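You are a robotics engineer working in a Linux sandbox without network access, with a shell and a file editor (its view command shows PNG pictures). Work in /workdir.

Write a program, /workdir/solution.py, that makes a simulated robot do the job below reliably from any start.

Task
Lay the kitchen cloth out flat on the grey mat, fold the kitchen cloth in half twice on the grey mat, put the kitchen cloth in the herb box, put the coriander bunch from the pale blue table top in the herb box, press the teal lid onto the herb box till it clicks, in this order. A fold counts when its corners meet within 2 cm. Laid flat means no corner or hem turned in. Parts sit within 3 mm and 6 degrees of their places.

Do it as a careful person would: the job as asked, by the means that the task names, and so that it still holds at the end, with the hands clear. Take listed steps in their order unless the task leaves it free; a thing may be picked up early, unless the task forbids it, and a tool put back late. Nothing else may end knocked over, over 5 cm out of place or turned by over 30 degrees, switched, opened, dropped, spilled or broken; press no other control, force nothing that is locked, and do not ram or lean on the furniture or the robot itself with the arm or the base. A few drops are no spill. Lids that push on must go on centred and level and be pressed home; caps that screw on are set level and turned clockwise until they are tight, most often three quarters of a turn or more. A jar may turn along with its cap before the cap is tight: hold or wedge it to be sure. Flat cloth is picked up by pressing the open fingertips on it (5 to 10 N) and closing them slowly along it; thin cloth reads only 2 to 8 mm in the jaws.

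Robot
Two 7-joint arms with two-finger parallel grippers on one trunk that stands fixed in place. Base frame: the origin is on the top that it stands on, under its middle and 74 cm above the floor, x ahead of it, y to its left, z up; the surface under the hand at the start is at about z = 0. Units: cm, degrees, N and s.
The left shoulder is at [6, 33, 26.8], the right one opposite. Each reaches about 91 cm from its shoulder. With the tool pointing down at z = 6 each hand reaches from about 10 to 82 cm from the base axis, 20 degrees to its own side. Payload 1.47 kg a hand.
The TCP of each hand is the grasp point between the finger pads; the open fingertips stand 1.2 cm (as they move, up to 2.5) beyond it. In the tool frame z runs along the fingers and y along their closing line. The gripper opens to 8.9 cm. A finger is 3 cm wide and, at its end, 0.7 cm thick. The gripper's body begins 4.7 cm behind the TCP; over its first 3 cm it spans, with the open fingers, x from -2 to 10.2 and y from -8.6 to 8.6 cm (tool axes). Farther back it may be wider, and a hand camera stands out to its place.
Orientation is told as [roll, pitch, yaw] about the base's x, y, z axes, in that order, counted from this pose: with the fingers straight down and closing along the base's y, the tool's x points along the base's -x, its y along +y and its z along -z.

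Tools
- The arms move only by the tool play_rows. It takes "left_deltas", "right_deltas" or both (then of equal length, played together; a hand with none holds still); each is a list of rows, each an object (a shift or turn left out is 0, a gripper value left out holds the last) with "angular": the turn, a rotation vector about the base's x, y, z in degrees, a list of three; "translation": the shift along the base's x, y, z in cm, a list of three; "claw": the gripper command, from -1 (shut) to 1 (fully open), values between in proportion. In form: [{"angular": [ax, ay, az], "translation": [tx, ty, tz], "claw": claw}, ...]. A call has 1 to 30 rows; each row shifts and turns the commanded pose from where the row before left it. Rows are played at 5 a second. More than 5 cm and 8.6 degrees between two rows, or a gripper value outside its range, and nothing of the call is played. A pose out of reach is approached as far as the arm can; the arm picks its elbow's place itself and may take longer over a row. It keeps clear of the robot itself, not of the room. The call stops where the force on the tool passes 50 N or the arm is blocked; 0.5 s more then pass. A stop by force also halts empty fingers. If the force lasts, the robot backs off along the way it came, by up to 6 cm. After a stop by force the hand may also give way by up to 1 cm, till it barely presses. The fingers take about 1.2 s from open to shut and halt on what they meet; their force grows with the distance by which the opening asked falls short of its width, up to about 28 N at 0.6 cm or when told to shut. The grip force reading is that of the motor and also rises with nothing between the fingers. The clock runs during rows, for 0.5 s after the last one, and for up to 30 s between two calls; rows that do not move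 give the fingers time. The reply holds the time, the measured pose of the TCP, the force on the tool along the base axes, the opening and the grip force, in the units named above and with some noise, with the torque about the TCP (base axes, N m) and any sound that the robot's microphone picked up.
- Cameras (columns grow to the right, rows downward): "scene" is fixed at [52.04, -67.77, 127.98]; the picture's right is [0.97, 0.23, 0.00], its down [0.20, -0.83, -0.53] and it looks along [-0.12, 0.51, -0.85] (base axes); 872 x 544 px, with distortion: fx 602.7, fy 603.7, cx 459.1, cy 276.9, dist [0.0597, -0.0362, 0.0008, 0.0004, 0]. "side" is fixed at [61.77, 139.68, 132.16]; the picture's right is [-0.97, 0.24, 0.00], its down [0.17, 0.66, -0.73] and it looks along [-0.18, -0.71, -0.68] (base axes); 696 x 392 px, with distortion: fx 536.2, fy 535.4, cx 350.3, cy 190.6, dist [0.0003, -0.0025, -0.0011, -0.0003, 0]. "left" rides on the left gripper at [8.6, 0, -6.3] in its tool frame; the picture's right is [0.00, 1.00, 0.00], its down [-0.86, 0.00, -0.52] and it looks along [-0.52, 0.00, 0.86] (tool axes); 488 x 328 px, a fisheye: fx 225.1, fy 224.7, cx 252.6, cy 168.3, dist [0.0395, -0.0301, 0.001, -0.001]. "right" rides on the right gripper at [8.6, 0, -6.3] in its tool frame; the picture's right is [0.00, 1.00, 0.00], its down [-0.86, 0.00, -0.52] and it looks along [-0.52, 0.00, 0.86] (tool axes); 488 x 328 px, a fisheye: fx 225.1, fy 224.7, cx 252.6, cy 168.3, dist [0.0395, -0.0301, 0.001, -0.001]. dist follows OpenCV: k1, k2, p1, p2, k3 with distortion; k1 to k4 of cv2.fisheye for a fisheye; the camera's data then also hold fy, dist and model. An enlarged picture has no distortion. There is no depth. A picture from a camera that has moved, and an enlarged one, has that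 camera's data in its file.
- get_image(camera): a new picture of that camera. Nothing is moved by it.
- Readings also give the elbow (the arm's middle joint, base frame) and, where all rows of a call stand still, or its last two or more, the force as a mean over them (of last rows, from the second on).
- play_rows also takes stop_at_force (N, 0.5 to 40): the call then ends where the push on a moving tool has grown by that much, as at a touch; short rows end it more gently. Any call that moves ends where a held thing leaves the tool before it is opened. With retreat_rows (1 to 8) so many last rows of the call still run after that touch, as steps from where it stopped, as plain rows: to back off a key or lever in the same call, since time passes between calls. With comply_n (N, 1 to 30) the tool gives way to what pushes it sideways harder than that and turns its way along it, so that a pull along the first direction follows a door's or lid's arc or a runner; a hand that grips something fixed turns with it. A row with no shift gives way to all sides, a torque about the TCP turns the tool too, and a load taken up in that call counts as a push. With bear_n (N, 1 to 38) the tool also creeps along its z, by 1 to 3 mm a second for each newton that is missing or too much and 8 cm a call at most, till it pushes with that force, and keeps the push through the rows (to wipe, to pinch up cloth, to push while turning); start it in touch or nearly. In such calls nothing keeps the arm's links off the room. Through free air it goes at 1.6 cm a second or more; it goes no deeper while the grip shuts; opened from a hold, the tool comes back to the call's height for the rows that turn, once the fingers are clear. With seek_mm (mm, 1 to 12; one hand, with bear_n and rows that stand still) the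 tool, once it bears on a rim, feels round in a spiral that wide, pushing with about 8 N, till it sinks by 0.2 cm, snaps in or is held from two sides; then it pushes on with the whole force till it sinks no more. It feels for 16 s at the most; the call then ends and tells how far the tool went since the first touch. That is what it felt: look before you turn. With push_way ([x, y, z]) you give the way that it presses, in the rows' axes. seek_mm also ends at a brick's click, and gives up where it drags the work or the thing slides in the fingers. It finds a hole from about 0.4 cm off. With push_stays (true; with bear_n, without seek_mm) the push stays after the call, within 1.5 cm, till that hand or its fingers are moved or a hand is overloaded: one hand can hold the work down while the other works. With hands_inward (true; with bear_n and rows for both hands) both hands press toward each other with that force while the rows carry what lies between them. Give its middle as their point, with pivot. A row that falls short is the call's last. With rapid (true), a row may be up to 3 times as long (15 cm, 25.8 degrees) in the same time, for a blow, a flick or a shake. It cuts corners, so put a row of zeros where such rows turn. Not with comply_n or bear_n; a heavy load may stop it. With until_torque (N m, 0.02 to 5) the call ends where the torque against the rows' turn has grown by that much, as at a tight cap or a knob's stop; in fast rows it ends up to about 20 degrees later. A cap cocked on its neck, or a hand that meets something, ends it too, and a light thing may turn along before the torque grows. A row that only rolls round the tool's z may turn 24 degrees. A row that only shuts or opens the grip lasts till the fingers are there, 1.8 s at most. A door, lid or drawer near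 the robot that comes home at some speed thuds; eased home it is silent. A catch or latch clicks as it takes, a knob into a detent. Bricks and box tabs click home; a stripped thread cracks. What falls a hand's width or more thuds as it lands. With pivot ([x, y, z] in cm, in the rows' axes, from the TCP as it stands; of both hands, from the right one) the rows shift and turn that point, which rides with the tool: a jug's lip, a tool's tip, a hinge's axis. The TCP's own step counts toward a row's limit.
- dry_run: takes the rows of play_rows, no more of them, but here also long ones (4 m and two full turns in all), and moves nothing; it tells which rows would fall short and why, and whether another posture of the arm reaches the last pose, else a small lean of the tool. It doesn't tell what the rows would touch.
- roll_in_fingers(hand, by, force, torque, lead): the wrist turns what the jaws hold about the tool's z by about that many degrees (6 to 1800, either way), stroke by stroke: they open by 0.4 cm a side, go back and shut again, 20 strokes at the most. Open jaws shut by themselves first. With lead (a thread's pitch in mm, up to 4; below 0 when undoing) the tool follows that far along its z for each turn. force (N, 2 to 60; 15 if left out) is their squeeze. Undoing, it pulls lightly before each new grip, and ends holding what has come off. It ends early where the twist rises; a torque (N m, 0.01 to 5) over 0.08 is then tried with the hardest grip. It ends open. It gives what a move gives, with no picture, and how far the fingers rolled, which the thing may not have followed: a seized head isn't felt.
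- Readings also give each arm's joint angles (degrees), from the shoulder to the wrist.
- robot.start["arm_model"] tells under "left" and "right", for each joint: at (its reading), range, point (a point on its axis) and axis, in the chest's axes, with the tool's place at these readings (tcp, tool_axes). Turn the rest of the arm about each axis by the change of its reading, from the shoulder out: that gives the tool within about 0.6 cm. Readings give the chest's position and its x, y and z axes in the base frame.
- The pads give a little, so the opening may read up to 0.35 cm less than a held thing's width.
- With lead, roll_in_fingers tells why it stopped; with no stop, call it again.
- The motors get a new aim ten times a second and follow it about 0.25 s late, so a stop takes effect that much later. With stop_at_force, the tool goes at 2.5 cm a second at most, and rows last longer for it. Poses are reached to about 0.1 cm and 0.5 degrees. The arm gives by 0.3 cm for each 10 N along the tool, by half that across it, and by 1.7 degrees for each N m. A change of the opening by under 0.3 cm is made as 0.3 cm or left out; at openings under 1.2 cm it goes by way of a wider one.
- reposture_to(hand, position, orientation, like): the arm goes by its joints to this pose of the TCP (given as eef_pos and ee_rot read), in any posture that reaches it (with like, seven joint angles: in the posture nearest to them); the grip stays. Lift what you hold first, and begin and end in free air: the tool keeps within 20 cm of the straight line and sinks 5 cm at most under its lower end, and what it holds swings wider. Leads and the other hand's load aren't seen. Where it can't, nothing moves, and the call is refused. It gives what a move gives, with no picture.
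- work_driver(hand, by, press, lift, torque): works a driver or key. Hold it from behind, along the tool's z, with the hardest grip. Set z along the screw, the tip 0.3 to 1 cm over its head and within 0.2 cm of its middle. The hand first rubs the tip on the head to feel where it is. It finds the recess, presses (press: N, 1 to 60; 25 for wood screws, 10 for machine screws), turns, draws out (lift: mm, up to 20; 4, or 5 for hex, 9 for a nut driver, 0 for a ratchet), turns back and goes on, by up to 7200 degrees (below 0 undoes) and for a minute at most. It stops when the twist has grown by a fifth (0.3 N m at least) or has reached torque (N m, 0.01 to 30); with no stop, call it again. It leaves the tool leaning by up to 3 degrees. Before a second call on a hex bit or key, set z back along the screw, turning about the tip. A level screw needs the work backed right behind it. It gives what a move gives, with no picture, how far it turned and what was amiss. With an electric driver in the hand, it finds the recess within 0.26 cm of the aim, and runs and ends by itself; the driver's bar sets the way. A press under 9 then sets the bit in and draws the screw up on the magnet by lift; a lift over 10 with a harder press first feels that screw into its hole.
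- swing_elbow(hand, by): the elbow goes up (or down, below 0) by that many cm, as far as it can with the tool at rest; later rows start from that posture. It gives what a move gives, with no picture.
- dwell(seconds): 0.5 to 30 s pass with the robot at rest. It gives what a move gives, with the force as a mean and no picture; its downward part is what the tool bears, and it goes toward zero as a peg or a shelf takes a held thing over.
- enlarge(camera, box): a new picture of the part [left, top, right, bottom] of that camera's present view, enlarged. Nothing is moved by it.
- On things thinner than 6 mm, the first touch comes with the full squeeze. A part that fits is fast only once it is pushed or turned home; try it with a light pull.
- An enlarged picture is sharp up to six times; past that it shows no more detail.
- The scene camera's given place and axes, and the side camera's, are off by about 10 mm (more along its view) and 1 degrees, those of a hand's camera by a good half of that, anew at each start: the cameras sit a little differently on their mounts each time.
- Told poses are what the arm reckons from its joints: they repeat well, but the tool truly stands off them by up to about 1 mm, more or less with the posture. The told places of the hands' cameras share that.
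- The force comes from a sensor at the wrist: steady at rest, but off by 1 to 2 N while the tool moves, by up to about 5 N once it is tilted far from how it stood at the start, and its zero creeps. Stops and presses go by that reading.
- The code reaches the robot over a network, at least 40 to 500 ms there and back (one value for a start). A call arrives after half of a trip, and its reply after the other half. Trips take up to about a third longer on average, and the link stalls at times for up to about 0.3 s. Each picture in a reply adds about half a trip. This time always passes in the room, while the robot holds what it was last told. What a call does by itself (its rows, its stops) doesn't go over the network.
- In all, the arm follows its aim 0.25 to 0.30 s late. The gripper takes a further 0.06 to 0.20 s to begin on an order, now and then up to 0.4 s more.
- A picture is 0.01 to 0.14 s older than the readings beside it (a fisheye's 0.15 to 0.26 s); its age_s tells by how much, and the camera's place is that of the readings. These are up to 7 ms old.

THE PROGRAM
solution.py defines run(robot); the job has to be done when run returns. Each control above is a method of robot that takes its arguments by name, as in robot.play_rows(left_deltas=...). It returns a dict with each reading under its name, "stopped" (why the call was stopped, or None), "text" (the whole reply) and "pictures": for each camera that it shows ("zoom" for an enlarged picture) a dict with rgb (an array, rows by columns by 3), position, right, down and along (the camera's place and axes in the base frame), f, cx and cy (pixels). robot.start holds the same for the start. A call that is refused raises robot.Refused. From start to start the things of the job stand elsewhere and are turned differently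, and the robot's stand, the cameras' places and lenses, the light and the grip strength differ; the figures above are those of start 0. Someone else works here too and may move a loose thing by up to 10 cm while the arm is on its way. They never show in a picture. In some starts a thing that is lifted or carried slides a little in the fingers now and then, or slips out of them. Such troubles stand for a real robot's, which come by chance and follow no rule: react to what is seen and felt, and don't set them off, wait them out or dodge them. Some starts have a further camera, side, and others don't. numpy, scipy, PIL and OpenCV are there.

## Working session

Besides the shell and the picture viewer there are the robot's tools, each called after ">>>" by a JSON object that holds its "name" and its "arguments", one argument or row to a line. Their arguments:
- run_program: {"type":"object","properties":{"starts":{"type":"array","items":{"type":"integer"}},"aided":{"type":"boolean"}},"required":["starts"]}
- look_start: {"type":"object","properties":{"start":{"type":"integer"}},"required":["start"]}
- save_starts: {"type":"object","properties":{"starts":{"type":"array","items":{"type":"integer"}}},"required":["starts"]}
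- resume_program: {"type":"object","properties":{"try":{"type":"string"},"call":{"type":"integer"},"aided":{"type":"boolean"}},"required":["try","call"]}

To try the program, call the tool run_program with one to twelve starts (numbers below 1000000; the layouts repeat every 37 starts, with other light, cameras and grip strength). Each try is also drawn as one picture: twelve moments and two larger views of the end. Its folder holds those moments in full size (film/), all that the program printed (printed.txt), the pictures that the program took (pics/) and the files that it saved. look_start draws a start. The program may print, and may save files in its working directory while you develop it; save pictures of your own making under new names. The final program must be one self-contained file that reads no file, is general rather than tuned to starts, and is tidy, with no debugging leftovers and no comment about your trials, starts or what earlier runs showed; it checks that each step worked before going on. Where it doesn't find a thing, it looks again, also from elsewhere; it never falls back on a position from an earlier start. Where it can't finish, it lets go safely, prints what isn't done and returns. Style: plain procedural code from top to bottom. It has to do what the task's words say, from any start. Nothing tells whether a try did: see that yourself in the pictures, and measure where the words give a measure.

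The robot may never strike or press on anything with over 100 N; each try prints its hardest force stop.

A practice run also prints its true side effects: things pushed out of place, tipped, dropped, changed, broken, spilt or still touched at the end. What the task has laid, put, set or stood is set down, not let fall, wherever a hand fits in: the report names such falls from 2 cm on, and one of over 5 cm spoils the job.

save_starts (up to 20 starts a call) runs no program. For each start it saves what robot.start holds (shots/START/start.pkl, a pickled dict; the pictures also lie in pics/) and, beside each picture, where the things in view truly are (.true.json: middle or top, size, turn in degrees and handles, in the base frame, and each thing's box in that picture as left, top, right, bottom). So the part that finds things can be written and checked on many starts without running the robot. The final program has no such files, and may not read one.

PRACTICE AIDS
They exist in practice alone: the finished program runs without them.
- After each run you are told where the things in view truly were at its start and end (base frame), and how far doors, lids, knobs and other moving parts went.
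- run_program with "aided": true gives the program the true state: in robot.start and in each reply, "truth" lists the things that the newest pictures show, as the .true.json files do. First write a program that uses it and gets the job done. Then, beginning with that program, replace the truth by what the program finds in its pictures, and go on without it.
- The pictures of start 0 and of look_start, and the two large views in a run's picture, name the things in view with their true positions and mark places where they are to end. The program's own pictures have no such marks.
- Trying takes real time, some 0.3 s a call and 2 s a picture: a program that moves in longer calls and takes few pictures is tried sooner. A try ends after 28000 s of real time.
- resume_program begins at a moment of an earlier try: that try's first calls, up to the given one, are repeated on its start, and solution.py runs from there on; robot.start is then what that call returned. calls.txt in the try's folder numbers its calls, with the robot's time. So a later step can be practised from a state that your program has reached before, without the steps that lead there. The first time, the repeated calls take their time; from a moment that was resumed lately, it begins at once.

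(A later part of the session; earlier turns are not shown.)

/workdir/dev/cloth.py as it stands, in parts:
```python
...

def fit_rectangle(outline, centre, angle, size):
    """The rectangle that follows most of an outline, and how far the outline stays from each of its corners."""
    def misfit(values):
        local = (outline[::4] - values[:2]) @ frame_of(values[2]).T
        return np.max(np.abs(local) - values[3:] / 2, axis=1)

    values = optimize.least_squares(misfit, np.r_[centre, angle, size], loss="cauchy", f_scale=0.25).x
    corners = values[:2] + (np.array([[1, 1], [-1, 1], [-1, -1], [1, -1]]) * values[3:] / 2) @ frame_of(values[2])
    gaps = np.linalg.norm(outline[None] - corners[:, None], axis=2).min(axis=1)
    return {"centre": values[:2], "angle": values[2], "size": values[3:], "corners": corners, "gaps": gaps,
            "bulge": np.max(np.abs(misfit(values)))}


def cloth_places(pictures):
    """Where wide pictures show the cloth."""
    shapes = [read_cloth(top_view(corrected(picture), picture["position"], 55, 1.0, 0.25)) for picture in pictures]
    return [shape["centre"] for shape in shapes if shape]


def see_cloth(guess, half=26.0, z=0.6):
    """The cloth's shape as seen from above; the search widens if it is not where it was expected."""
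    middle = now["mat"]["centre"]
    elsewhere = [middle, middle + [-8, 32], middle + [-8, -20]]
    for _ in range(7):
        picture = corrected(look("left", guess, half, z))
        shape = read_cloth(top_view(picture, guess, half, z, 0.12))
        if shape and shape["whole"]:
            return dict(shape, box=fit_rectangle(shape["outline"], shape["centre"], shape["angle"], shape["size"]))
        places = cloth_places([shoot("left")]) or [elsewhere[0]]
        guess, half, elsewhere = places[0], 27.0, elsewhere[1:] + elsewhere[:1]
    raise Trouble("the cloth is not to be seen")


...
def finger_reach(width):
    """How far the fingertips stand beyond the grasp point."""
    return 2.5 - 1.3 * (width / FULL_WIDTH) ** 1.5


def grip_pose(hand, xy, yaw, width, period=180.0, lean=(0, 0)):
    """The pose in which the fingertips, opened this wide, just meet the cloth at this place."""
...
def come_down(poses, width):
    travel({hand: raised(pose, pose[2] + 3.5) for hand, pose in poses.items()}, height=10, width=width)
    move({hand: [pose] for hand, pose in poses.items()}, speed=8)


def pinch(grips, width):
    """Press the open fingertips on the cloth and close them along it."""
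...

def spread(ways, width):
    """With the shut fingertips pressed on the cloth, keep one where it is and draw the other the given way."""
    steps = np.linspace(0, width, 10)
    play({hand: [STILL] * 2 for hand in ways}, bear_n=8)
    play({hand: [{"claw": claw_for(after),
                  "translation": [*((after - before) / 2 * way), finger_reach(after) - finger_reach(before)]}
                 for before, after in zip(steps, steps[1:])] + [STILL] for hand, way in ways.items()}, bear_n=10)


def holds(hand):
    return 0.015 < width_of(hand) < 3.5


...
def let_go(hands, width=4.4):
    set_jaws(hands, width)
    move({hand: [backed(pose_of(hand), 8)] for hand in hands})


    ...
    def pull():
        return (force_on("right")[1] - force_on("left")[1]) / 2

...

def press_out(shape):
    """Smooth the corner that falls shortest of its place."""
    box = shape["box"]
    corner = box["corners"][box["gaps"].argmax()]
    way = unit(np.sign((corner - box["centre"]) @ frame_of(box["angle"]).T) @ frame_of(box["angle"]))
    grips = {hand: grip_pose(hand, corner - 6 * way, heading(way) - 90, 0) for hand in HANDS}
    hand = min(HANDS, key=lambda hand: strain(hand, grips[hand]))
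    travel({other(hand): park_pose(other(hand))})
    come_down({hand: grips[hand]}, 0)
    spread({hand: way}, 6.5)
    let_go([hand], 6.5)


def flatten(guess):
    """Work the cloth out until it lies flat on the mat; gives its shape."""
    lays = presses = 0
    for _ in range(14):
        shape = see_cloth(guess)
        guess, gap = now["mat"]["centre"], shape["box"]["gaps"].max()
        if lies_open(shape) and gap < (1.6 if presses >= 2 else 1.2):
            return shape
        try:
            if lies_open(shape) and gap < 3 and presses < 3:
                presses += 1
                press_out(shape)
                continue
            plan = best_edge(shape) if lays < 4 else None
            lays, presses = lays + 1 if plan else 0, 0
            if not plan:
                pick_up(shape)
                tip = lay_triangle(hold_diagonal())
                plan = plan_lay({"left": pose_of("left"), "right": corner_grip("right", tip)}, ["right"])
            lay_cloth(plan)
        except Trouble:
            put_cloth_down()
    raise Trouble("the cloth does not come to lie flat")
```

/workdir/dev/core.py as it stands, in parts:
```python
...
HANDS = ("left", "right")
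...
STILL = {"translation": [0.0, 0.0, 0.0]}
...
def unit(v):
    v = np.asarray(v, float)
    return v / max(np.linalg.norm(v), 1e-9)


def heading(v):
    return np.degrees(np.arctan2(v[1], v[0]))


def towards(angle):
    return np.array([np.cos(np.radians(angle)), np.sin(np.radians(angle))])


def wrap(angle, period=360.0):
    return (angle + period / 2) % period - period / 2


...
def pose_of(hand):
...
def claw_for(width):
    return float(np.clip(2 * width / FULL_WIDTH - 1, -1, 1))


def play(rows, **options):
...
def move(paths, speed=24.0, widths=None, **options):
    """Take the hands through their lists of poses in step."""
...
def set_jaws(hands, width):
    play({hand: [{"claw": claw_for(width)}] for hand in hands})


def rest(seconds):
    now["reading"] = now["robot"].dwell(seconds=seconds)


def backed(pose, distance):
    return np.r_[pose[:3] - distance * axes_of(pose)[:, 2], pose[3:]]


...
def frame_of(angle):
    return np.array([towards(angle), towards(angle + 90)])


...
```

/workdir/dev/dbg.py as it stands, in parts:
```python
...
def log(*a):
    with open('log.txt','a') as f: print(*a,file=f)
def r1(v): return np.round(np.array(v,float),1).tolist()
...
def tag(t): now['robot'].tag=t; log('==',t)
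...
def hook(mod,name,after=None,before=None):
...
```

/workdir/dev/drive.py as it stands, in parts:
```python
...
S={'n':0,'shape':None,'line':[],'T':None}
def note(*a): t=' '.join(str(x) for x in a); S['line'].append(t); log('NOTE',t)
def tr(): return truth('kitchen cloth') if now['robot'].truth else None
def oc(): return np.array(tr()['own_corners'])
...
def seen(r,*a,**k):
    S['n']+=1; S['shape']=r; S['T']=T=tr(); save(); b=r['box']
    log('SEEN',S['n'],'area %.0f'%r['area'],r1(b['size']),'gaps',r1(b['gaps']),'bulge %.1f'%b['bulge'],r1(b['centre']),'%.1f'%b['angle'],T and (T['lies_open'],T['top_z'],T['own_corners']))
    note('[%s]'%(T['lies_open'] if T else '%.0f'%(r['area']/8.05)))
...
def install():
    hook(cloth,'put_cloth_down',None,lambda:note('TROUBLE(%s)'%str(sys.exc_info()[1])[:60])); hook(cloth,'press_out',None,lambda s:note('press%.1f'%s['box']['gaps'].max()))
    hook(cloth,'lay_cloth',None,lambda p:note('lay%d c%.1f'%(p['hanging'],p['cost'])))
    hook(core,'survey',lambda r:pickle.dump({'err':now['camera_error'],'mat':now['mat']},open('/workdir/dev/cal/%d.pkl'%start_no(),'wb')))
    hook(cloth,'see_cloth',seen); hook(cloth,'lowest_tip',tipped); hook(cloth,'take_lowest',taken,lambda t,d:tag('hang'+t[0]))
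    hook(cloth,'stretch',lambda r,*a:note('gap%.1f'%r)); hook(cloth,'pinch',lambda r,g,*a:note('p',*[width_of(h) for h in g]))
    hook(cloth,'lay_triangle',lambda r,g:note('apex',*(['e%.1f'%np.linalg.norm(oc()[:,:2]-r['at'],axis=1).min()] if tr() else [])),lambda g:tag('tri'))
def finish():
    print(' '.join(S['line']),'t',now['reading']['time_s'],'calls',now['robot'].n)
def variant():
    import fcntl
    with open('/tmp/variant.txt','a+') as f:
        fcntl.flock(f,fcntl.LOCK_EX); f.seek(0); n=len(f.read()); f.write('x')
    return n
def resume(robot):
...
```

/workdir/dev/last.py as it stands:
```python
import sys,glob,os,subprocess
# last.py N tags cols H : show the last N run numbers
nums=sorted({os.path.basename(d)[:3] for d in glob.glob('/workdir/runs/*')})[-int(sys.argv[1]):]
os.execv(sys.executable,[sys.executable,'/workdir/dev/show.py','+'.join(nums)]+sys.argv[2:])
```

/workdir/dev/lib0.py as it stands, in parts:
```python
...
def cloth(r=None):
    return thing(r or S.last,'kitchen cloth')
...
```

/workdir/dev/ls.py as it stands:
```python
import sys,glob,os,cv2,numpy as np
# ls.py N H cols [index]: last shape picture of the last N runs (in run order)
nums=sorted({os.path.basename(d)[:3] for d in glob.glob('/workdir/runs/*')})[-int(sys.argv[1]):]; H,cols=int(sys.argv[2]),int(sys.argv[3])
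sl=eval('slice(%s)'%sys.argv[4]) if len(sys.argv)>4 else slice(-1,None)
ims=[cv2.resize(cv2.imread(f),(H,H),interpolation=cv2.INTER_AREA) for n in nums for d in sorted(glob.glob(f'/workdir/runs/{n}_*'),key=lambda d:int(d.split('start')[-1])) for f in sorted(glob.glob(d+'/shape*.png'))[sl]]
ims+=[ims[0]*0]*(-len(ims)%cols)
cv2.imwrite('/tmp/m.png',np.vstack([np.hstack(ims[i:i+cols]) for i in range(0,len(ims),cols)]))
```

```bash
cd /workdir/runs/080_start2; grep -E "cloth \[" log.txt | cut -c1-120 | uniq
```

```text
     cloth [[21.9, 0.7, 0.4], [46.9, 2.8, 0.4], [46.7, 34.4, 0.9], [22.4, 32.8, 0.6]] 0.97 top2.0
     cloth [[21.9, 0.7, 0.4], [46.9, 2.8, 0.4], [46.8, 34.4, 1.0], [22.4, 32.8, 0.7]] 0.97 top1.8
     cloth [[23.8, 0.9, 0.5], [45.5, 2.5, 0.4], [45.1, 34.9, 0.7], [24.0, 33.2, 0.9]] 0.86 top2.5
     cloth [[25.8, 0.6, 2.9], [27.2, 2.1, 2.8], [26.7, 34.1, 3.0], [25.7, 32.8, 3.7]] 0.11 top15.8
     cloth [[25.2, 0.7, 2.9], [26.6, 2.1, 2.8], [26.3, 34.1, 3.0], [25.3, 32.8, 3.7]] 0.12 top15.8
     cloth [[32.0, 0.8, 0.6], [32.2, 1.9, 0.4], [31.8, 34.2, 0.9], [32.3, 33.0, 1.3]] 0.49 top2.2
     cloth [[32.0, 0.8, 0.6], [32.2, 1.9, 0.4], [31.8, 34.2, 0.8], [32.3, 33.0, 1.3]] 0.5 top1.9
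     cloth [[32.0, 0.8, 0.6], [32.2, 1.9, 0.4], [31.8, 34.2, 0.8], [32.3, 33.0, 1.3]] 0.51 top1.4
```

```bash
cd /workdir/dev; python3 - <<'E'
s=open('/workdir/dev/cloth.py').read()
a=s.index('def fit_rectangle('); b=s.index('def cloth_places(')
s=s[:a]+'''def fit_sides(outline, centre, angle, size):
    """The parallelogram that follows most of an outline, and how far the outline stays from each of its corners."""
    def axes_for(values):
        return np.array([towards(values[2]), towards(values[2] + 90 - values[5])])

    def misfit(values):
        local = (outline[::4] - values[:2]) @ np.linalg.inv(axes_for(values))
        return np.r_[np.max(np.abs(local) - values[3:5] / 2, axis=1), values[5] / 40]

    values = optimize.least_squares(misfit, np.r_[centre, angle, size, 0], loss="cauchy", f_scale=0.25).x
    corners = values[:2] + (np.array([[1, 1], [-1, 1], [-1, -1], [1, -1]]) * values[3:5] / 2) @ axes_for(values)
    gaps = np.linalg.norm(outline[None] - corners[:, None], axis=2).min(axis=1)
    return {"centre": values[:2], "angle": values[2], "size": values[3:5], "shear": values[5], "corners": corners,
            "gaps": gaps, "bulge": np.max(np.abs(misfit(values)))}


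'''+s[b:]
s=s.replace("box=fit_rectangle(","box=fit_sides(")
a=s.index('def spread('); b=s.index('def holds(')
s=s[:a]+'''def spread(ways, width, pull=0.0):
    """With the shut fingertips pressed on the cloth, draw one the given way; the other follows by the pull only."""
    steps = np.linspace(0, width, 10)
    play({hand: [STILL] * 2 for hand in ways}, bear_n=8)
    play({hand: [{"claw": claw_for(after), "translation": [*(((after - before) / 2 + pull / 9) * way),
                                                            finger_reach(after) - finger_reach(before)]}
                 for before, after in zip(steps, steps[1:])] + [STILL] for hand, way in ways.items()}, bear_n=10)


'''+s[b:]
a=s.index('def press_out('); b=s.index('def flatten(')
s=s[:a]+'''def pull_corners(box, first, pull):
    """Smooth two opposite corners outward, and lengthen the diagonal between them by the pull."""
    corners = dict(zip(HANDS, sorted(box["corners"][first::2], key=lambda corner: -corner[1])))
    frame = frame_of(box["angle"])
    ways = {hand: unit(np.sign((corner - box["centre"]) @ frame.T) @ frame) for hand, corner in corners.items()}
    come_down({hand: grip_pose(hand, corners[hand] - 6 * way, heading(way) - 90, 0) for hand, way in ways.items()}, 0)
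    spread(ways, 6.0, pull / 2)
    let_go(HANDS, 6.0)


'''+s[b:]
open('/workdir/dev/cloth.py','w').write(s)
s=open('/workdir/dev/drive.py').read()
s=s.replace("hook(cloth,'press_out',None,lambda s:note('press%.1f'%s['box']['gaps'].max()))","hook(cloth,'pull_corners',None,lambda b,f,p:note('pull%d %.1f sh%.1f g%.1f'%(f,p,b['shear'],b['gaps'].max())))")
s=s.replace("'%.1f'%b['angle'],T and","'%.1f sh%.1f'%(b['angle'],b['shear']),T and")
s+='''
def diag(): c=oc()[:,:2]; return r1([np.linalg.norm(c[0]-c[2]),np.linalg.norm(c[1]-c[3])])
'''
open('/workdir/dev/drive.py','w').write(s)
E
cat > /workdir/solution.py <<'E'
import sys; sys.path.insert(0,'/workdir/dev')
from drive import *
def run(robot):
    m=resume(robot); v=variant()
    for k in range(3):
        b=cloth.see_cloth(m)['box']; note(diag(),'sh%.1f'%b['shear'],r1(b['gaps']),r1(b['centre']-m))
        if k==2 or abs(b['shear'])<.7: break
        cloth.pull_corners(b,int(b['shear']>0),0.345*abs(b['shear'])+[0.7,2.0][v%2])
    finish()
E
rm -f /tmp/variant.txt
```

```text
(no output)
```

>>> {"name": "resume_program", "arguments": {
  "try": "079_start2",
  "call": 111,
  "aided": true
}}

```text
start 2: the program ran to its end; ended at 240 s after 21 calls; force stops 0; side effects: none; picture: runs/084_start2/film.png
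truly, at the start (base frame, cm): kitchen cloth middle [22.8, 50.1, 2.0], its own corners [[19.9, 41.9, 0.1], [29.1, 44.3, 0.1], [22.7, 57.7, 2.6], [11.8, 46.4, 0.1]], 27% lying open; grey mat top [36.4, 18.0, 0.3], turned -90.0 degrees; herb box top [40.3, -17.1, 0.4], turned -103.0 degrees; coriander bunch middle [16.9, -13.6, 1.7], turned 44.0 degrees; herb box middle [40.3, -17.1, 3.5], turned -103.0 degrees; herb box lid middle [54.2, 47.3, 1.8], turned 146.0 degrees
truly, at the end (base frame, cm): kitchen cloth middle [33.8, 20.0, 0.5], its own corners [[22.1, 4.2, 0.4], [47.5, 4.2, 0.4], [45.4, 35.6, 0.9], [21.2, 35.8, 0.7]], 93% lying open; grey mat top [36.4, 18.0, 0.3], turned -90.0 degrees; herb box top [40.3, -17.1, 0.4], turned -103.0 degrees; coriander bunch middle [16.9, -13.6, 1.7], turned 44.0 degrees; herb box middle [40.3, -17.1, 3.5], turned -103.0 degrees; herb box lid middle [54.2, 47.3, 1.8], turned 146.0 degrees; rack post middle [34.4, -35.0, 10.1], turned -90.0 degrees; rack post middle [40.4, -35.0, 10.1], turned -90.0 degrees; rack post middle [28.4, -35.0, 10.1], turned -90.0 degrees; rack post middle [22.4, -35.0, 10.1], turned -90.0 degrees; post holder middle [31.4, -35.0, 1.8], turned -90.0 degrees; yellow basket middle [33.4, -49.5, 3.1], turned 0.0 degrees
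[0.97] [41.8, 38.7] sh-3.1 [0.7, 0.1, 0.3, 0.2] [-1.9, 0.3] pull0 1.8 sh-3.1 g0.7 [0.99] [41.8, 40.0] sh-2.3 [0.4, 0.0, 0.0, 0.2] [-1.9, -0.2] pull0 1.5 sh-2.3 g0.4 [0.93] [39.1, 41.1] sh4.5 [0.8, 0.1, 0.1, 0.1] [-2.7, 2.1] t 239.4 calls 19
```

>>> {"name": "resume_program", "arguments": {
  "try": "079_start2",
  "call": 111,
  "aided": true
}}

```text
start 2: the program ran to its end; ended at 242 s after 21 calls; force stops 0; side effects: none; picture: runs/085_start2/film.png
truly, at the start (base frame, cm): kitchen cloth middle [22.8, 50.1, 2.0], its own corners [[19.9, 41.9, 0.1], [29.1, 44.3, 0.1], [22.7, 57.7, 2.6], [11.8, 46.4, 0.1]], 27% lying open; grey mat top [36.4, 18.0, 0.3], turned -90.0 degrees; herb box top [40.3, -17.1, 0.4], turned -103.0 degrees; coriander bunch middle [16.9, -13.6, 1.7], turned 44.0 degrees; herb box middle [40.3, -17.1, 3.5], turned -103.0 degrees; herb box lid middle [54.2, 47.3, 1.8], turned 146.0 degrees
truly, at the end (base frame, cm): kitchen cloth middle [35.6, 16.9, 0.4], its own corners [[23.5, -0.2, 0.4], [49.2, 1.3, 0.4], [47.9, 33.8, 0.9], [22.7, 32.2, 1.0]], 100% lying open; grey mat top [36.4, 18.0, 0.3], turned -90.0 degrees; herb box top [40.3, -17.1, 0.4], turned -103.0 degrees; coriander bunch middle [16.9, -13.6, 1.7], turned 44.0 degrees; herb box middle [40.3, -17.1, 3.5], turned -103.0 degrees; herb box lid middle [54.2, 47.3, 1.8], turned 146.0 degrees; rack post middle [34.4, -35.0, 10.1], turned -90.0 degrees; rack post middle [40.4, -35.0, 10.1], turned -90.0 degrees; rack post middle [28.4, -35.0, 10.1], turned -90.0 degrees; rack post middle [22.4, -35.0, 10.1], turned -90.0 degrees; post holder middle [31.4, -35.0, 1.8], turned -90.0 degrees; yellow basket middle [33.4, -49.5, 3.1], turned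 0.0 degrees
[0.97] [41.8, 38.7] sh-3.1 [0.7, 0.1, 0.3, 0.2] [-2.0, 0.2] pull0 3.1 sh-3.1 g0.7 [0.99] [41.8, 40.2] sh-1.6 [0.4, 0.0, 0.1, 0.1] [-1.5, -0.5] pull0 2.6 sh-1.6 g0.4 [1.0] [41.8, 40.7] sh-1.1 [0.3, 0.0, 0.0, 0.1] [-0.8, -0.9] t 241.3 calls 19
```

```bash
cd /workdir/dev; python3 ls.py 2 330 6 "0,3"
```

```text
(no output)
```

View /tmp/m.png

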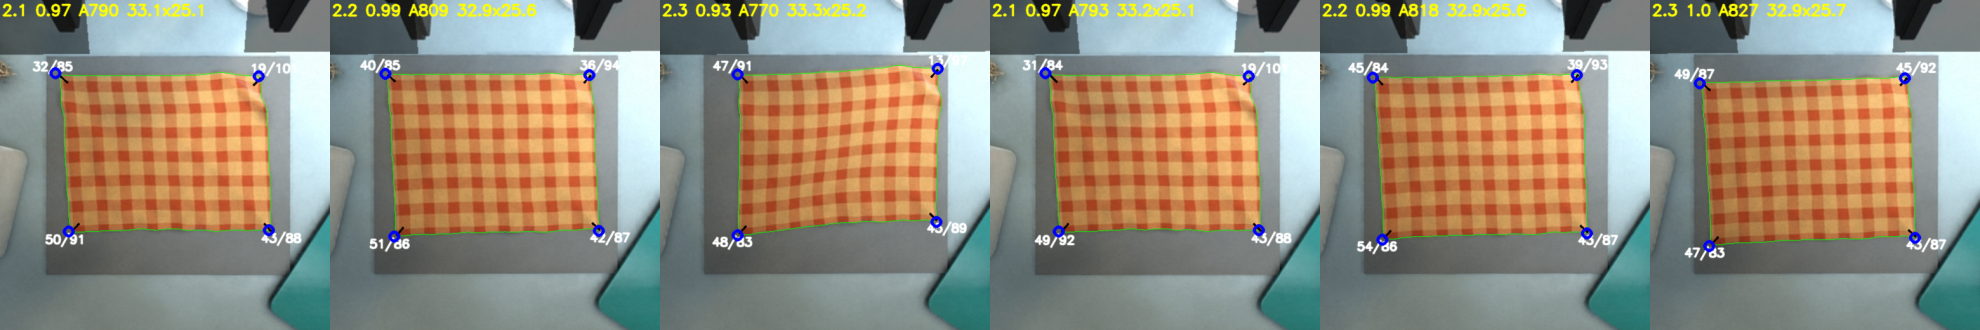

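```bash
cd /workdir; tail -1 runs/080_start2/calls.txt; cat > /workdir/solution.py <<'E'
import sys; sys.path.insert(0,'/workdir/dev')
from drive import *
def spr():
    c=oc(); return 'spread %.1f %.1f'%(max(np.linalg.norm(a-b) for a in c for b in c),max(np.linalg.norm((a-b)[:2]) for a in c for b in c)),r1(c-c.mean(0))
def run(robot):
    m=resume(robot); v=variant(); width,inn,tilt,top=[(4.4,1.5,0,23),(4.4,3.0,0,23),(4.4,1.5,25,23),(5.5,4.5,0,22)][v%4]; note(width,inn,tilt,top)
    b=cloth.see_cloth(m)['box']; c0=oc(); turn=wrap(b['angle']-90,180); h='left'
    at=b['centre']+(b['size'][1]/2-inn)*towards(turn)
    g=grip_pose(h,at,-180+turn,width,360); cloth.pinch({h:g},width); log(oc().tolist())
    y0=np.array([m[0]+5,m[1]-15])
    move({h:[aim(h,at*.7+y0*.3,14,-180+turn*.7,(-tilt/2,0)),aim(h,y0,top,-180,(-tilt,0))]},speed=14); rest(2); a=oc(); note('hang',r1(a-pose_of(h)[:3]))
    tag('side'); now['robot'].enlarge(camera='scene',box=[300,100,640,370])
    move({h:[aim(h,y0+[0,d],z,-180,(-tilt*t,-35*k)) for d,z,k,t in ((6,top-3,0,1),(20,7,.45,.4),(25,3.3,1,0))]},speed=14); 
    now['robot'].enlarge(camera='scene',box=[300,100,640,370])
    set_jaws([h],2); move({h:[backed(pose_of(h),8)]})
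    cloth.see_cloth(m); note(*spr(),tr()['top_z'],r1(S['shape']['box']['size']),r1(S['shape']['box']['centre']-m)); finish()
E
rm -f /tmp/variant.txt
```

```text
127 236.1 s enlarge
```

>>> {"name": "resume_program", "arguments": {
  "try": "080_start2",
  "call": 127,
  "aided": true
}}

```text
start 2: the program ran to its end; ended at 262 s after 18 calls; force stops 0; side effects: none; picture: runs/086_start2/film.png
truly, at the start (base frame, cm): kitchen cloth middle [22.8, 50.1, 2.0], its own corners [[19.9, 41.9, 0.1], [29.1, 44.3, 0.1], [22.7, 57.7, 2.6], [11.8, 46.4, 0.1]], 27% lying open; grey mat top [36.4, 18.0, 0.3], turned -90.0 degrees; herb box top [40.3, -17.1, 0.4], turned -103.0 degrees; coriander bunch middle [16.9, -13.6, 1.7], turned 44.0 degrees; herb box middle [40.3, -17.1, 3.5], turned -103.0 degrees; herb box lid middle [54.2, 47.3, 1.8], turned 146.0 degrees
truly, at the end (base frame, cm): kitchen cloth middle [39.6, 19.4, 1.3], its own corners [[37.1, 10.7, 1.2], [37.2, 11.1, 0.9], [35.5, 12.0, 0.6], [38.0, 16.8, 0.4]], 24% lying open; grey mat top [36.4, 18.0, 0.3], turned -90.0 degrees; herb box top [40.3, -17.1, 0.4], turned -103.0 degrees; coriander bunch middle [16.9, -13.6, 1.7], turned 44.0 degrees; herb box middle [40.3, -17.1, 3.5], turned -103.0 degrees; herb box lid middle [54.2, 47.3, 1.8], turned 146.0 degrees; rack post middle [34.4, -35.0, 10.1], turned -90.0 degrees; rack post middle [40.4, -35.0, 10.1], turned -90.0 degrees; rack post middle [28.4, -35.0, 10.1], turned -90.0 degrees; rack post middle [22.4, -35.0, 10.1], turned -90.0 degrees; post holder middle [31.4, -35.0, 1.8], turned -90.0 degrees; yellow basket middle [33.4, -49.5, 3.1], turned 0.0 degrees
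4.4 1.5 0 23 [0.51] p 0.4 hang [[-4.9, 1.8, -19.3], [-4.6, 1.5, -19.7], [-5.9, 3.0, -19.9], [-5.4, 4.3, -18.4]] [0.24] spread 6.2 6.2 [[0.1, -1.9, 0.4], [0.2, -1.5, 0.1], [-1.5, -0.6, -0.2], [1.0, 4.2, -0.4]] 3.1 [16.1, 12.6] [3.2, 1.3] t 261.4 calls 16
```

>>> {"name": "resume_program", "arguments": {
  "try": "080_start2",
  "call": 127,
  "aided": true
}}

```text
start 2: the program ran to its end; ended at 261 s after 18 calls; force stops 0; side effects: none; picture: runs/087_start2/film.png
truly, at the start (base frame, cm): kitchen cloth middle [22.8, 50.1, 2.0], its own corners [[19.9, 41.9, 0.1], [29.1, 44.3, 0.1], [22.7, 57.7, 2.6], [11.8, 46.4, 0.1]], 27% lying open; grey mat top [36.4, 18.0, 0.3], turned -90.0 degrees; herb box top [40.3, -17.1, 0.4], turned -103.0 degrees; coriander bunch middle [16.9, -13.6, 1.7], turned 44.0 degrees; herb box middle [40.3, -17.1, 3.5], turned -103.0 degrees; herb box lid middle [54.2, 47.3, 1.8], turned 146.0 degrees
truly, at the end (base frame, cm): kitchen cloth middle [39.4, 19.2, 0.9], its own corners [[34.3, 10.4, 0.9], [36.0, 10.0, 1.2], [35.2, 10.4, 0.7], [36.8, 14.9, 0.4]], 27% lying open; grey mat top [36.4, 18.0, 0.3], turned -90.0 degrees; herb box top [40.3, -17.1, 0.4], turned -103.0 degrees; coriander bunch middle [16.9, -13.6, 1.7], turned 44.0 degrees; herb box middle [40.3, -17.1, 3.5], turned -103.0 degrees; herb box lid middle [54.2, 47.3, 1.8], turned 146.0 degrees; rack post middle [34.4, -35.0, 10.1], turned -90.0 degrees; rack post middle [40.4, -35.0, 10.1], turned -90.0 degrees; rack post middle [28.4, -35.0, 10.1], turned -90.0 degrees; rack post middle [22.4, -35.0, 10.1], turned -90.0 degrees; post holder middle [31.4, -35.0, 1.8], turned -90.0 degrees; yellow basket middle [33.4, -49.5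, 3.1], turned 0.0 degrees
4.4 3.0 0 23 [0.51] p 0.45 hang [[-7.3, -0.2, -18.5], [-5.9, -0.0, -18.9], [-6.4, 1.6, -19.4], [-5.9, 2.9, -18.0]] [0.27] spread 5.2 5.1 [[-1.3, -1.0, 0.1], [0.4, -1.4, 0.4], [-0.4, -1.0, -0.1], [1.2, 3.5, -0.4]] 2.7 [16.9, 13.1] [2.9, 1.4] t 260.7 calls 16
```

>>> {"name": "resume_program", "arguments": {
  "try": "080_start2",
  "call": 127,
  "aided": true
}}

```text
start 2: the program ran to its end; ended at 266 s after 18 calls; force stops 0; side effects: none; picture: runs/088_start2/film.png
truly, at the start (base frame, cm): kitchen cloth middle [22.8, 50.1, 2.0], its own corners [[19.9, 41.9, 0.1], [29.1, 44.3, 0.1], [22.7, 57.7, 2.6], [11.8, 46.4, 0.1]], 27% lying open; grey mat top [36.4, 18.0, 0.3], turned -90.0 degrees; herb box top [40.3, -17.1, 0.4], turned -103.0 degrees; coriander bunch middle [16.9, -13.6, 1.7], turned 44.0 degrees; herb box middle [40.3, -17.1, 3.5], turned -103.0 degrees; herb box lid middle [54.2, 47.3, 1.8], turned 146.0 degrees
truly, at the end (base frame, cm): kitchen cloth middle [38.7, 19.0, 1.5], its own corners [[34.1, 10.7, 0.4], [34.6, 11.0, 0.4], [34.5, 12.6, 0.4], [38.6, 15.8, 0.4]], 24% lying open; grey mat top [36.4, 18.0, 0.3], turned -90.0 degrees; herb box top [40.3, -17.1, 0.4], turned -103.0 degrees; coriander bunch middle [16.9, -13.6, 1.7], turned 44.0 degrees; herb box middle [40.3, -17.1, 3.5], turned -103.0 degrees; herb box lid middle [54.2, 47.3, 1.8], turned 146.0 degrees; rack post middle [34.4, -35.0, 10.1], turned -90.0 degrees; rack post middle [40.4, -35.0, 10.1], turned -90.0 degrees; rack post middle [28.4, -35.0, 10.1], turned -90.0 degrees; rack post middle [22.4, -35.0, 10.1], turned -90.0 degrees; post holder middle [31.4, -35.0, 1.8], turned -90.0 degrees;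 yellow basket middle [33.4, -49.5, 3.1], turned 0.0 degrees
4.4 1.5 25 23 [0.51] p 0.8 hang [[-7.4, 0.2, -18.0], [-7.3, -0.1, -18.2], [-6.4, 0.8, -19.0], [-5.0, 2.7, -17.2]] [0.24] spread 6.8 6.8 [[-1.4, -1.8, 0.0], [-0.9, -1.5, 0.0], [-1.0, 0.1, 0.0], [3.1, 3.3, 0.0]] 3.7 [16.5, 12.4] [2.0, 1.2] t 265.3 calls 16
```

>>> {"name": "resume_program", "arguments": {
  "try": "080_start2",
  "call": 127,
  "aided": true
}}

```text
start 2: the program ran to its end; ended at 266 s after 18 calls; force stops 0; side effects: none; picture: runs/089_start2/film.png
truly, at the start (base frame, cm): kitchen cloth middle [22.8, 50.1, 2.0], its own corners [[19.9, 41.9, 0.1], [29.1, 44.3, 0.1], [22.7, 57.7, 2.6], [11.8, 46.4, 0.1]], 27% lying open; grey mat top [36.4, 18.0, 0.3], turned -90.0 degrees; herb box top [40.3, -17.1, 0.4], turned -103.0 degrees; coriander bunch middle [16.9, -13.6, 1.7], turned 44.0 degrees; herb box middle [40.3, -17.1, 3.5], turned -103.0 degrees; herb box lid middle [54.2, 47.3, 1.8], turned 146.0 degrees
truly, at the end (base frame, cm): kitchen cloth middle [39.9, 20.2, 0.9], its own corners [[34.0, 12.1, 0.8], [34.4, 12.6, 0.6], [37.2, 9.5, 0.7], [35.2, 13.4, 0.4]], 27% lying open; grey mat top [36.4, 18.0, 0.3], turned -90.0 degrees; herb box top [40.3, -17.1, 0.4], turned -103.0 degrees; coriander bunch middle [16.9, -13.6, 1.7], turned 44.0 degrees; herb box middle [40.3, -17.1, 3.5], turned -103.0 degrees; herb box lid middle [54.2, 47.3, 1.8], turned 146.0 degrees; rack post middle [34.4, -35.0, 10.1], turned -90.0 degrees; rack post middle [40.4, -35.0, 10.1], turned -90.0 degrees; rack post middle [28.4, -35.0, 10.1], turned -90.0 degrees; rack post middle [22.4, -35.0, 10.1], turned -90.0 degrees; post holder middle [31.4, -35.0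, 1.8], turned -90.0 degrees; yellow basket middle [33.4, -49.5, 3.1], turned 0.0 degrees
5.5 4.5 0 22 [0.51] p 0.35 hang [[-6.5, -3.0, -16.9], [-5.9, -2.1, -16.5], [-3.8, 1.3, -19.7], [-5.8, 1.6, -16.2]] [0.27] spread 4.4 4.4 [[-1.2, 0.2, 0.2], [-0.8, 0.7, -0.0], [2.0, -2.4, 0.1], [0.0, 1.5, -0.2]] 3.3 [18.2, 13.0] [3.4, 2.0] t 265.9 calls 16
```

```bash
cd /workdir/dev; python3 last.py 4 side 6 270
```

```text
(no output)
```

View /tmp/m.png

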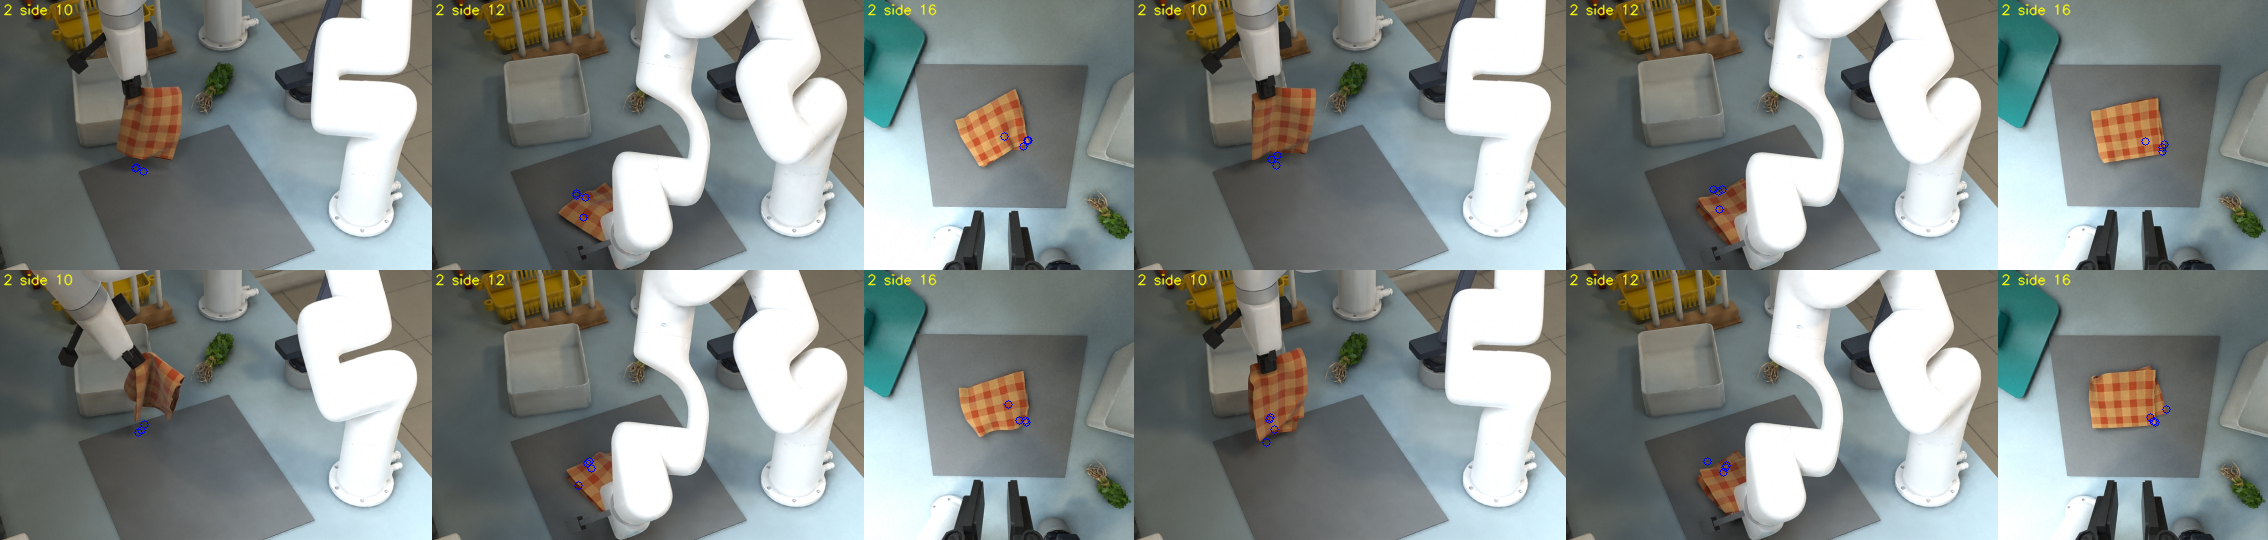

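```bash
cd /workdir; python3 - <<'E'
s=open('/workdir/solution.py').read()
s=s.replace("width,inn,tilt,top=[(4.4,1.5,0,23),(4.4,3.0,0,23),(4.4,1.5,25,23),(5.5,4.5,0,22)][v%4]","width,inn,tilt,top=4.4,2.2,0,21")
s=s.replace("m[1]-15]","m[1]-17]")
a=s.index("    tag('side')"); b=s.index("    set_jaws")
s=s[:a]+'''    P=[((3,18.3,0),(11,17.5,0),(17,14,.2),(27,7,.5),(32,3.3,1)),((4,17,0),(14,16,0),(28,7,.45),(33,3.3,1)),((8,15.5,0),(12,18,0),(18,14,.2),(28,7,.5),(33,3.3,1)),((3,18.3,1),(11,17,1),(17,14,1),(27,7,1),(32,3.3,1))][v%4]
    for d,z,k in P:
        move({h:[aim(h,y0+[0,d],z,-180,(0,-35*k))]},speed=14); log('P',d,z,r1(oc()-[*pose_of(h)[:2],0]))
'''+s[b:]
s=s.replace("note('hang',r1(a-pose_of(h)[:3]))","log('hang',r1(a-pose_of(h)[:3]))")
open('/workdir/solution.py','w').write(s)
E
rm -f /tmp/variant.txt
```

```text
(no output)
```

>>> {"name": "resume_program", "arguments": {
  "try": "080_start2",
  "call": 127,
  "aided": true
}}

```text
start 2: the program ran to its end; ended at 268 s after 20 calls; force stops 0; side effects: none; picture: runs/090_start2/film.png
truly, at the start (base frame, cm): kitchen cloth middle [22.8, 50.1, 2.0], its own corners [[19.9, 41.9, 0.1], [29.1, 44.3, 0.1], [22.7, 57.7, 2.6], [11.8, 46.4, 0.1]], 27% lying open; grey mat top [36.4, 18.0, 0.3], turned -90.0 degrees; herb box top [40.3, -17.1, 0.4], turned -103.0 degrees; coriander bunch middle [16.9, -13.6, 1.7], turned 44.0 degrees; herb box middle [40.3, -17.1, 3.5], turned -103.0 degrees; herb box lid middle [54.2, 47.3, 1.8], turned 146.0 degrees
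truly, at the end (base frame, cm): kitchen cloth middle [38.4, 23.8, 0.8], its own corners [[34.4, 14.9, 1.4], [35.0, 14.7, 1.3], [34.2, 14.5, 0.8], [32.9, 16.8, 0.4]], 27% lying open; grey mat top [36.4, 18.0, 0.3], turned -90.0 degrees; herb box top [40.3, -17.1, 0.4], turned -103.0 degrees; coriander bunch middle [16.9, -13.6, 1.7], turned 44.0 degrees; herb box middle [40.3, -17.1, 3.5], turned -103.0 degrees; herb box lid middle [54.2, 47.3, 1.8], turned 146.0 degrees; rack post middle [34.4, -35.0, 10.1], turned -90.0 degrees; rack post middle [40.4, -35.0, 10.1], turned -90.0 degrees; rack post middle [28.4, -35.0, 10.1], turned -90.0 degrees; rack post middle [22.4, -35.0, 10.1], turned -90.0 degrees; post holder middle [31.4, -35.0, 1.8], turned -90.0 degrees; yellow basket middle [33.4, -49.5, 3.1], turned 0.0 degrees
4.4 2.2 0 21 [0.51] p 0.83 [0.27] spread 3.1 3.0 [[0.3, -0.3, 0.4], [0.9, -0.5, 0.3], [0.1, -0.7, -0.2], [-1.2, 1.6, -0.6]] 3.1 [16.9, 13.1] [2.0, 6.2] t 268.2 calls 18
```

>>> {"name": "resume_program", "arguments": {
  "try": "080_start2",
  "call": 127,
  "aided": true
}}

```text
start 2: the program ran to its end; ended at 268 s after 19 calls; force stops 0; side effects: none; picture: runs/091_start2/film.png
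truly, at the start (base frame, cm): kitchen cloth middle [22.8, 50.1, 2.0], its own corners [[19.9, 41.9, 0.1], [29.1, 44.3, 0.1], [22.7, 57.7, 2.6], [11.8, 46.4, 0.1]], 27% lying open; grey mat top [36.4, 18.0, 0.3], turned -90.0 degrees; herb box top [40.3, -17.1, 0.4], turned -103.0 degrees; coriander bunch middle [16.9, -13.6, 1.7], turned 44.0 degrees; herb box middle [40.3, -17.1, 3.5], turned -103.0 degrees; herb box lid middle [54.2, 47.3, 1.8], turned 146.0 degrees
truly, at the end (base frame, cm): kitchen cloth middle [38.6, 24.9, 0.7], its own corners [[33.8, 16.1, 1.2], [35.1, 15.8, 1.6], [35.2, 15.7, 0.9], [34.4, 16.8, 0.4]], 27% lying open; grey mat top [36.4, 18.0, 0.3], turned -90.0 degrees; herb box top [40.3, -17.1, 0.4], turned -103.0 degrees; coriander bunch middle [16.9, -13.6, 1.7], turned 44.0 degrees; herb box middle [40.3, -17.1, 3.5], turned -103.0 degrees; herb box lid middle [54.2, 47.3, 1.8], turned 146.0 degrees; rack post middle [34.4, -35.0, 10.1], turned -90.0 degrees; rack post middle [40.4, -35.0, 10.1], turned -90.0 degrees; rack post middle [28.4, -35.0, 10.1], turned -90.0 degrees; rack post middle [22.4, -35.0, 10.1], turned -90.0 degrees; post holder middle [31.4, -35.0, 1.8], turned -90.0 degrees; yellow basket middle [33.4, -49.5, 3.1], turned 0.0 degrees
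4.4 2.2 0 21 [0.51] p 0.83 [0.27] spread 1.7 1.5 [[-0.8, 0.0, 0.2], [0.5, -0.3, 0.6], [0.6, -0.4, -0.1], [-0.2, 0.7, -0.6]] 2.4 [16.9, 13.0] [2.0, 7.2] t 267.7 calls 17
```

>>> {"name": "resume_program", "arguments": {
  "try": "080_start2",
  "call": 127,
  "aided": true
}}

```text
start 2: the program ran to its end; ended at 269 s after 20 calls; force stops 0; side effects: none; picture: runs/092_start2/film.png
truly, at the start (base frame, cm): kitchen cloth middle [22.8, 50.1, 2.0], its own corners [[19.9, 41.9, 0.1], [29.1, 44.3, 0.1], [22.7, 57.7, 2.6], [11.8, 46.4, 0.1]], 27% lying open; grey mat top [36.4, 18.0, 0.3], turned -90.0 degrees; herb box top [40.3, -17.1, 0.4], turned -103.0 degrees; coriander bunch middle [16.9, -13.6, 1.7], turned 44.0 degrees; herb box middle [40.3, -17.1, 3.5], turned -103.0 degrees; herb box lid middle [54.2, 47.3, 1.8], turned 146.0 degrees
truly, at the end (base frame, cm): kitchen cloth middle [39.3, 24.4, 0.8], its own corners [[36.3, 15.0, 1.3], [36.9, 14.9, 1.3], [36.1, 15.2, 0.7], [36.0, 18.0, 0.4]], 27% lying open; grey mat top [36.4, 18.0, 0.3], turned -90.0 degrees; herb box top [40.3, -17.1, 0.4], turned -103.0 degrees; coriander bunch middle [16.9, -13.6, 1.7], turned 44.0 degrees; herb box middle [40.3, -17.1, 3.5], turned -103.0 degrees; herb box lid middle [54.2, 47.3, 1.8], turned 146.0 degrees; rack post middle [34.4, -35.0, 10.1], turned -90.0 degrees; rack post middle [40.4, -35.0, 10.1], turned -90.0 degrees; rack post middle [28.4, -35.0, 10.1], turned -90.0 degrees; rack post middle [22.4, -35.0, 10.1], turned -90.0 degrees; post holder middle [31.4, -35.0, 1.8], turned -90.0 degrees; yellow basket middle [33.4, -49.5, 3.1], turned 0.0 degrees
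4.4 2.2 0 21 [0.51] p 0.83 [0.27] spread 3.4 3.2 [[-0.0, -0.8, 0.4], [0.6, -0.9, 0.4], [-0.2, -0.6, -0.2], [-0.3, 2.2, -0.5]] 2.1 [16.8, 12.9] [3.0, 6.9] t 268.8 calls 18
```

>>> {"name": "resume_program", "arguments": {
  "try": "080_start2",
  "call": 127,
  "aided": true
}}

```text
start 2: the program ran to its end; ended at 266 s after 20 calls; force stops 0; side effects: none; picture: runs/093_start2/film.png
truly, at the start (base frame, cm): kitchen cloth middle [22.8, 50.1, 2.0], its own corners [[19.9, 41.9, 0.1], [29.1, 44.3, 0.1], [22.7, 57.7, 2.6], [11.8, 46.4, 0.1]], 27% lying open; grey mat top [36.4, 18.0, 0.3], turned -90.0 degrees; herb box top [40.3, -17.1, 0.4], turned -103.0 degrees; coriander bunch middle [16.9, -13.6, 1.7], turned 44.0 degrees; herb box middle [40.3, -17.1, 3.5], turned -103.0 degrees; herb box lid middle [54.2, 47.3, 1.8], turned 146.0 degrees
truly, at the end (base frame, cm): kitchen cloth middle [38.3, 23.9, 0.7], its own corners [[33.1, 15.3, 0.6], [34.5, 14.8, 1.1], [34.6, 14.6, 0.7], [36.4, 19.0, 0.4]], 27% lying open; grey mat top [36.4, 18.0, 0.3], turned -90.0 degrees; herb box top [40.3, -17.1, 0.4], turned -103.0 degrees; coriander bunch middle [16.9, -13.6, 1.7], turned 44.0 degrees; herb box middle [40.3, -17.1, 3.5], turned -103.0 degrees; herb box lid middle [54.2, 47.3, 1.8], turned 146.0 degrees; rack post middle [34.4, -35.0, 10.1], turned -90.0 degrees; rack post middle [40.4, -35.0, 10.1], turned -90.0 degrees; rack post middle [28.4, -35.0, 10.1], turned -90.0 degrees; rack post middle [22.4, -35.0, 10.1], turned -90.0 degrees; post holder middle [31.4, -35.0, 1.8], turned -90.0 degrees; yellow basket middle [33.4, -49.5, 3.1], turned 0.0 degrees
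4.4 2.2 0 21 [0.51] p 0.4 [0.27] spread 5.0 5.0 [[-1.5, -0.6, -0.1], [-0.1, -1.1, 0.4], [-0.0, -1.3, -0.0], [1.8, 3.1, -0.3]] 2.4 [17.0, 13.1] [1.9, 6.3] t 265.4 calls 18
```

```bash
cd /workdir/runs; for d in 09[0-3]*; do grep -E "^(P|hang) " $d/log.txt; echo; done
```

```text
hang [[-6.2, -0.5, -19.2], [-5.9, -0.2, -19.5], [-6.9, 1.0, -19.8], [-7.0, 2.1, -18.2]]
P 3 18.3 [[-6.5, -2.7, 0.6], [-6.2, -2.7, 0.5], [-7.3, -2.2, 0.4], [-7.4, 1.4, 0.4]]
P 11 17.5 [[-7.1, -4.4, 0.7], [-6.9, -4.5, 0.6], [-7.6, -3.9, 0.4], [-8.0, 0.4, 0.4]]
P 17 14 [[-7.2, -10.2, 1.2], [-6.7, -10.3, 1.1], [-7.6, -9.9, 0.7], [-8.3, -5.9, 0.4]]
P 27 7 [[-6.8, -16.4, 1.2], [-6.3, -16.5, 1.1], [-7.1, -16.5, 0.8], [-8.6, -13.5, 0.4]]
P 32 3.3 [[-6.9, -18.1, 1.4], [-6.4, -18.3, 1.4], [-7.2, -18.4, 0.8], [-8.5, -16.2, 0.4]]

hang [[-6.4, -0.3, -19.3], [-5.9, -0.2, -19.6], [-5.8, 1.1, -20.1], [-5.5, 2.2, -18.6]]
P 4 17 [[-6.9, -4.4, 0.8], [-5.9, -4.3, 0.6], [-6.1, -3.1, 0.4], [-6.1, -1.2, 0.4]]
P 14 16 [[-7.7, -7.7, 0.7], [-6.5, -8.1, 0.8], [-6.5, -7.3, 0.4], [-6.7, -5.4, 0.4]]
P 28 7 [[-7.5, -16.2, 1.3], [-6.2, -16.5, 1.5], [-6.1, -16.3, 0.9], [-6.9, -14.9, 0.4]]
P 33 3.3 [[-7.6, -17.9, 1.3], [-6.3, -18.2, 1.6], [-6.2, -18.3, 0.9], [-7.0, -17.2, 0.4]]

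hang [[-5.3, 0.4, -19.9], [-4.5, 0.6, -20.1], [-5.3, 2.0, -20.2], [-5.4, 3.3, -18.8]]
P 8 15.5 [[-6.0, -6.8, 1.3], [-4.6, -7.0, 1.3], [-5.5, -6.3, 0.7], [-5.2, -2.6, 0.4]]
P 12 18 [[-5.6, -3.8, 0.8], [-4.5, -4.1, 0.7], [-5.4, -3.3, 0.4], [-5.0, 0.9, 0.4]]
P 18 14 [[-5.8, -9.5, 1.2], [-4.5, -9.8, 1.3], [-5.4, -9.2, 0.7], [-5.2, -5.1, 0.4]]
P 28 7 [[-5.1, -17.3, 1.3], [-4.3, -17.4, 1.3], [-5.2, -17.0, 0.7], [-5.4, -13.9, 0.4]]
P 33 3.3 [[-5.1, -18.8, 1.4], [-4.5, -19.0, 1.4], [-5.3, -18.7, 0.7], [-5.4, -15.9, 0.4]]

hang [[-6.4, -0.4, -19.0], [-6.1, -0.4, -19.4], [-6.0, 1.4, -19.8], [-5.6, 2.6, -18.3]]
P 3 18.3 [[-6.6, -1.8, 0.6], [-6.2, -2.2, 0.4], [-6.2, -1.6, 0.4], [-3.2, 1.1, 0.4]]
P 11 17 [[-8.1, -5.6, 0.6], [-7.4, -6.5, 0.5], [-7.4, -5.9, 0.4], [-3.0, -2.7, 0.4]]
P 17 14 [[-9.2, -9.6, 0.7], [-8.0, -10.8, 0.9], [-8.0, -10.4, 0.5], [-3.7, -6.6, 0.4]]
P 27 7 [[-8.6, -16.7, 0.6], [-7.2, -17.2, 1.0], [-7.1, -17.3, 0.6], [-4.8, -12.4, 0.4]]
P 32 3.3 [[-8.2, -17.6, 0.6], [-6.9, -18.1, 1.1], [-6.8, -18.3, 0.7], [-5.0, -13.9, 0.4]]
```

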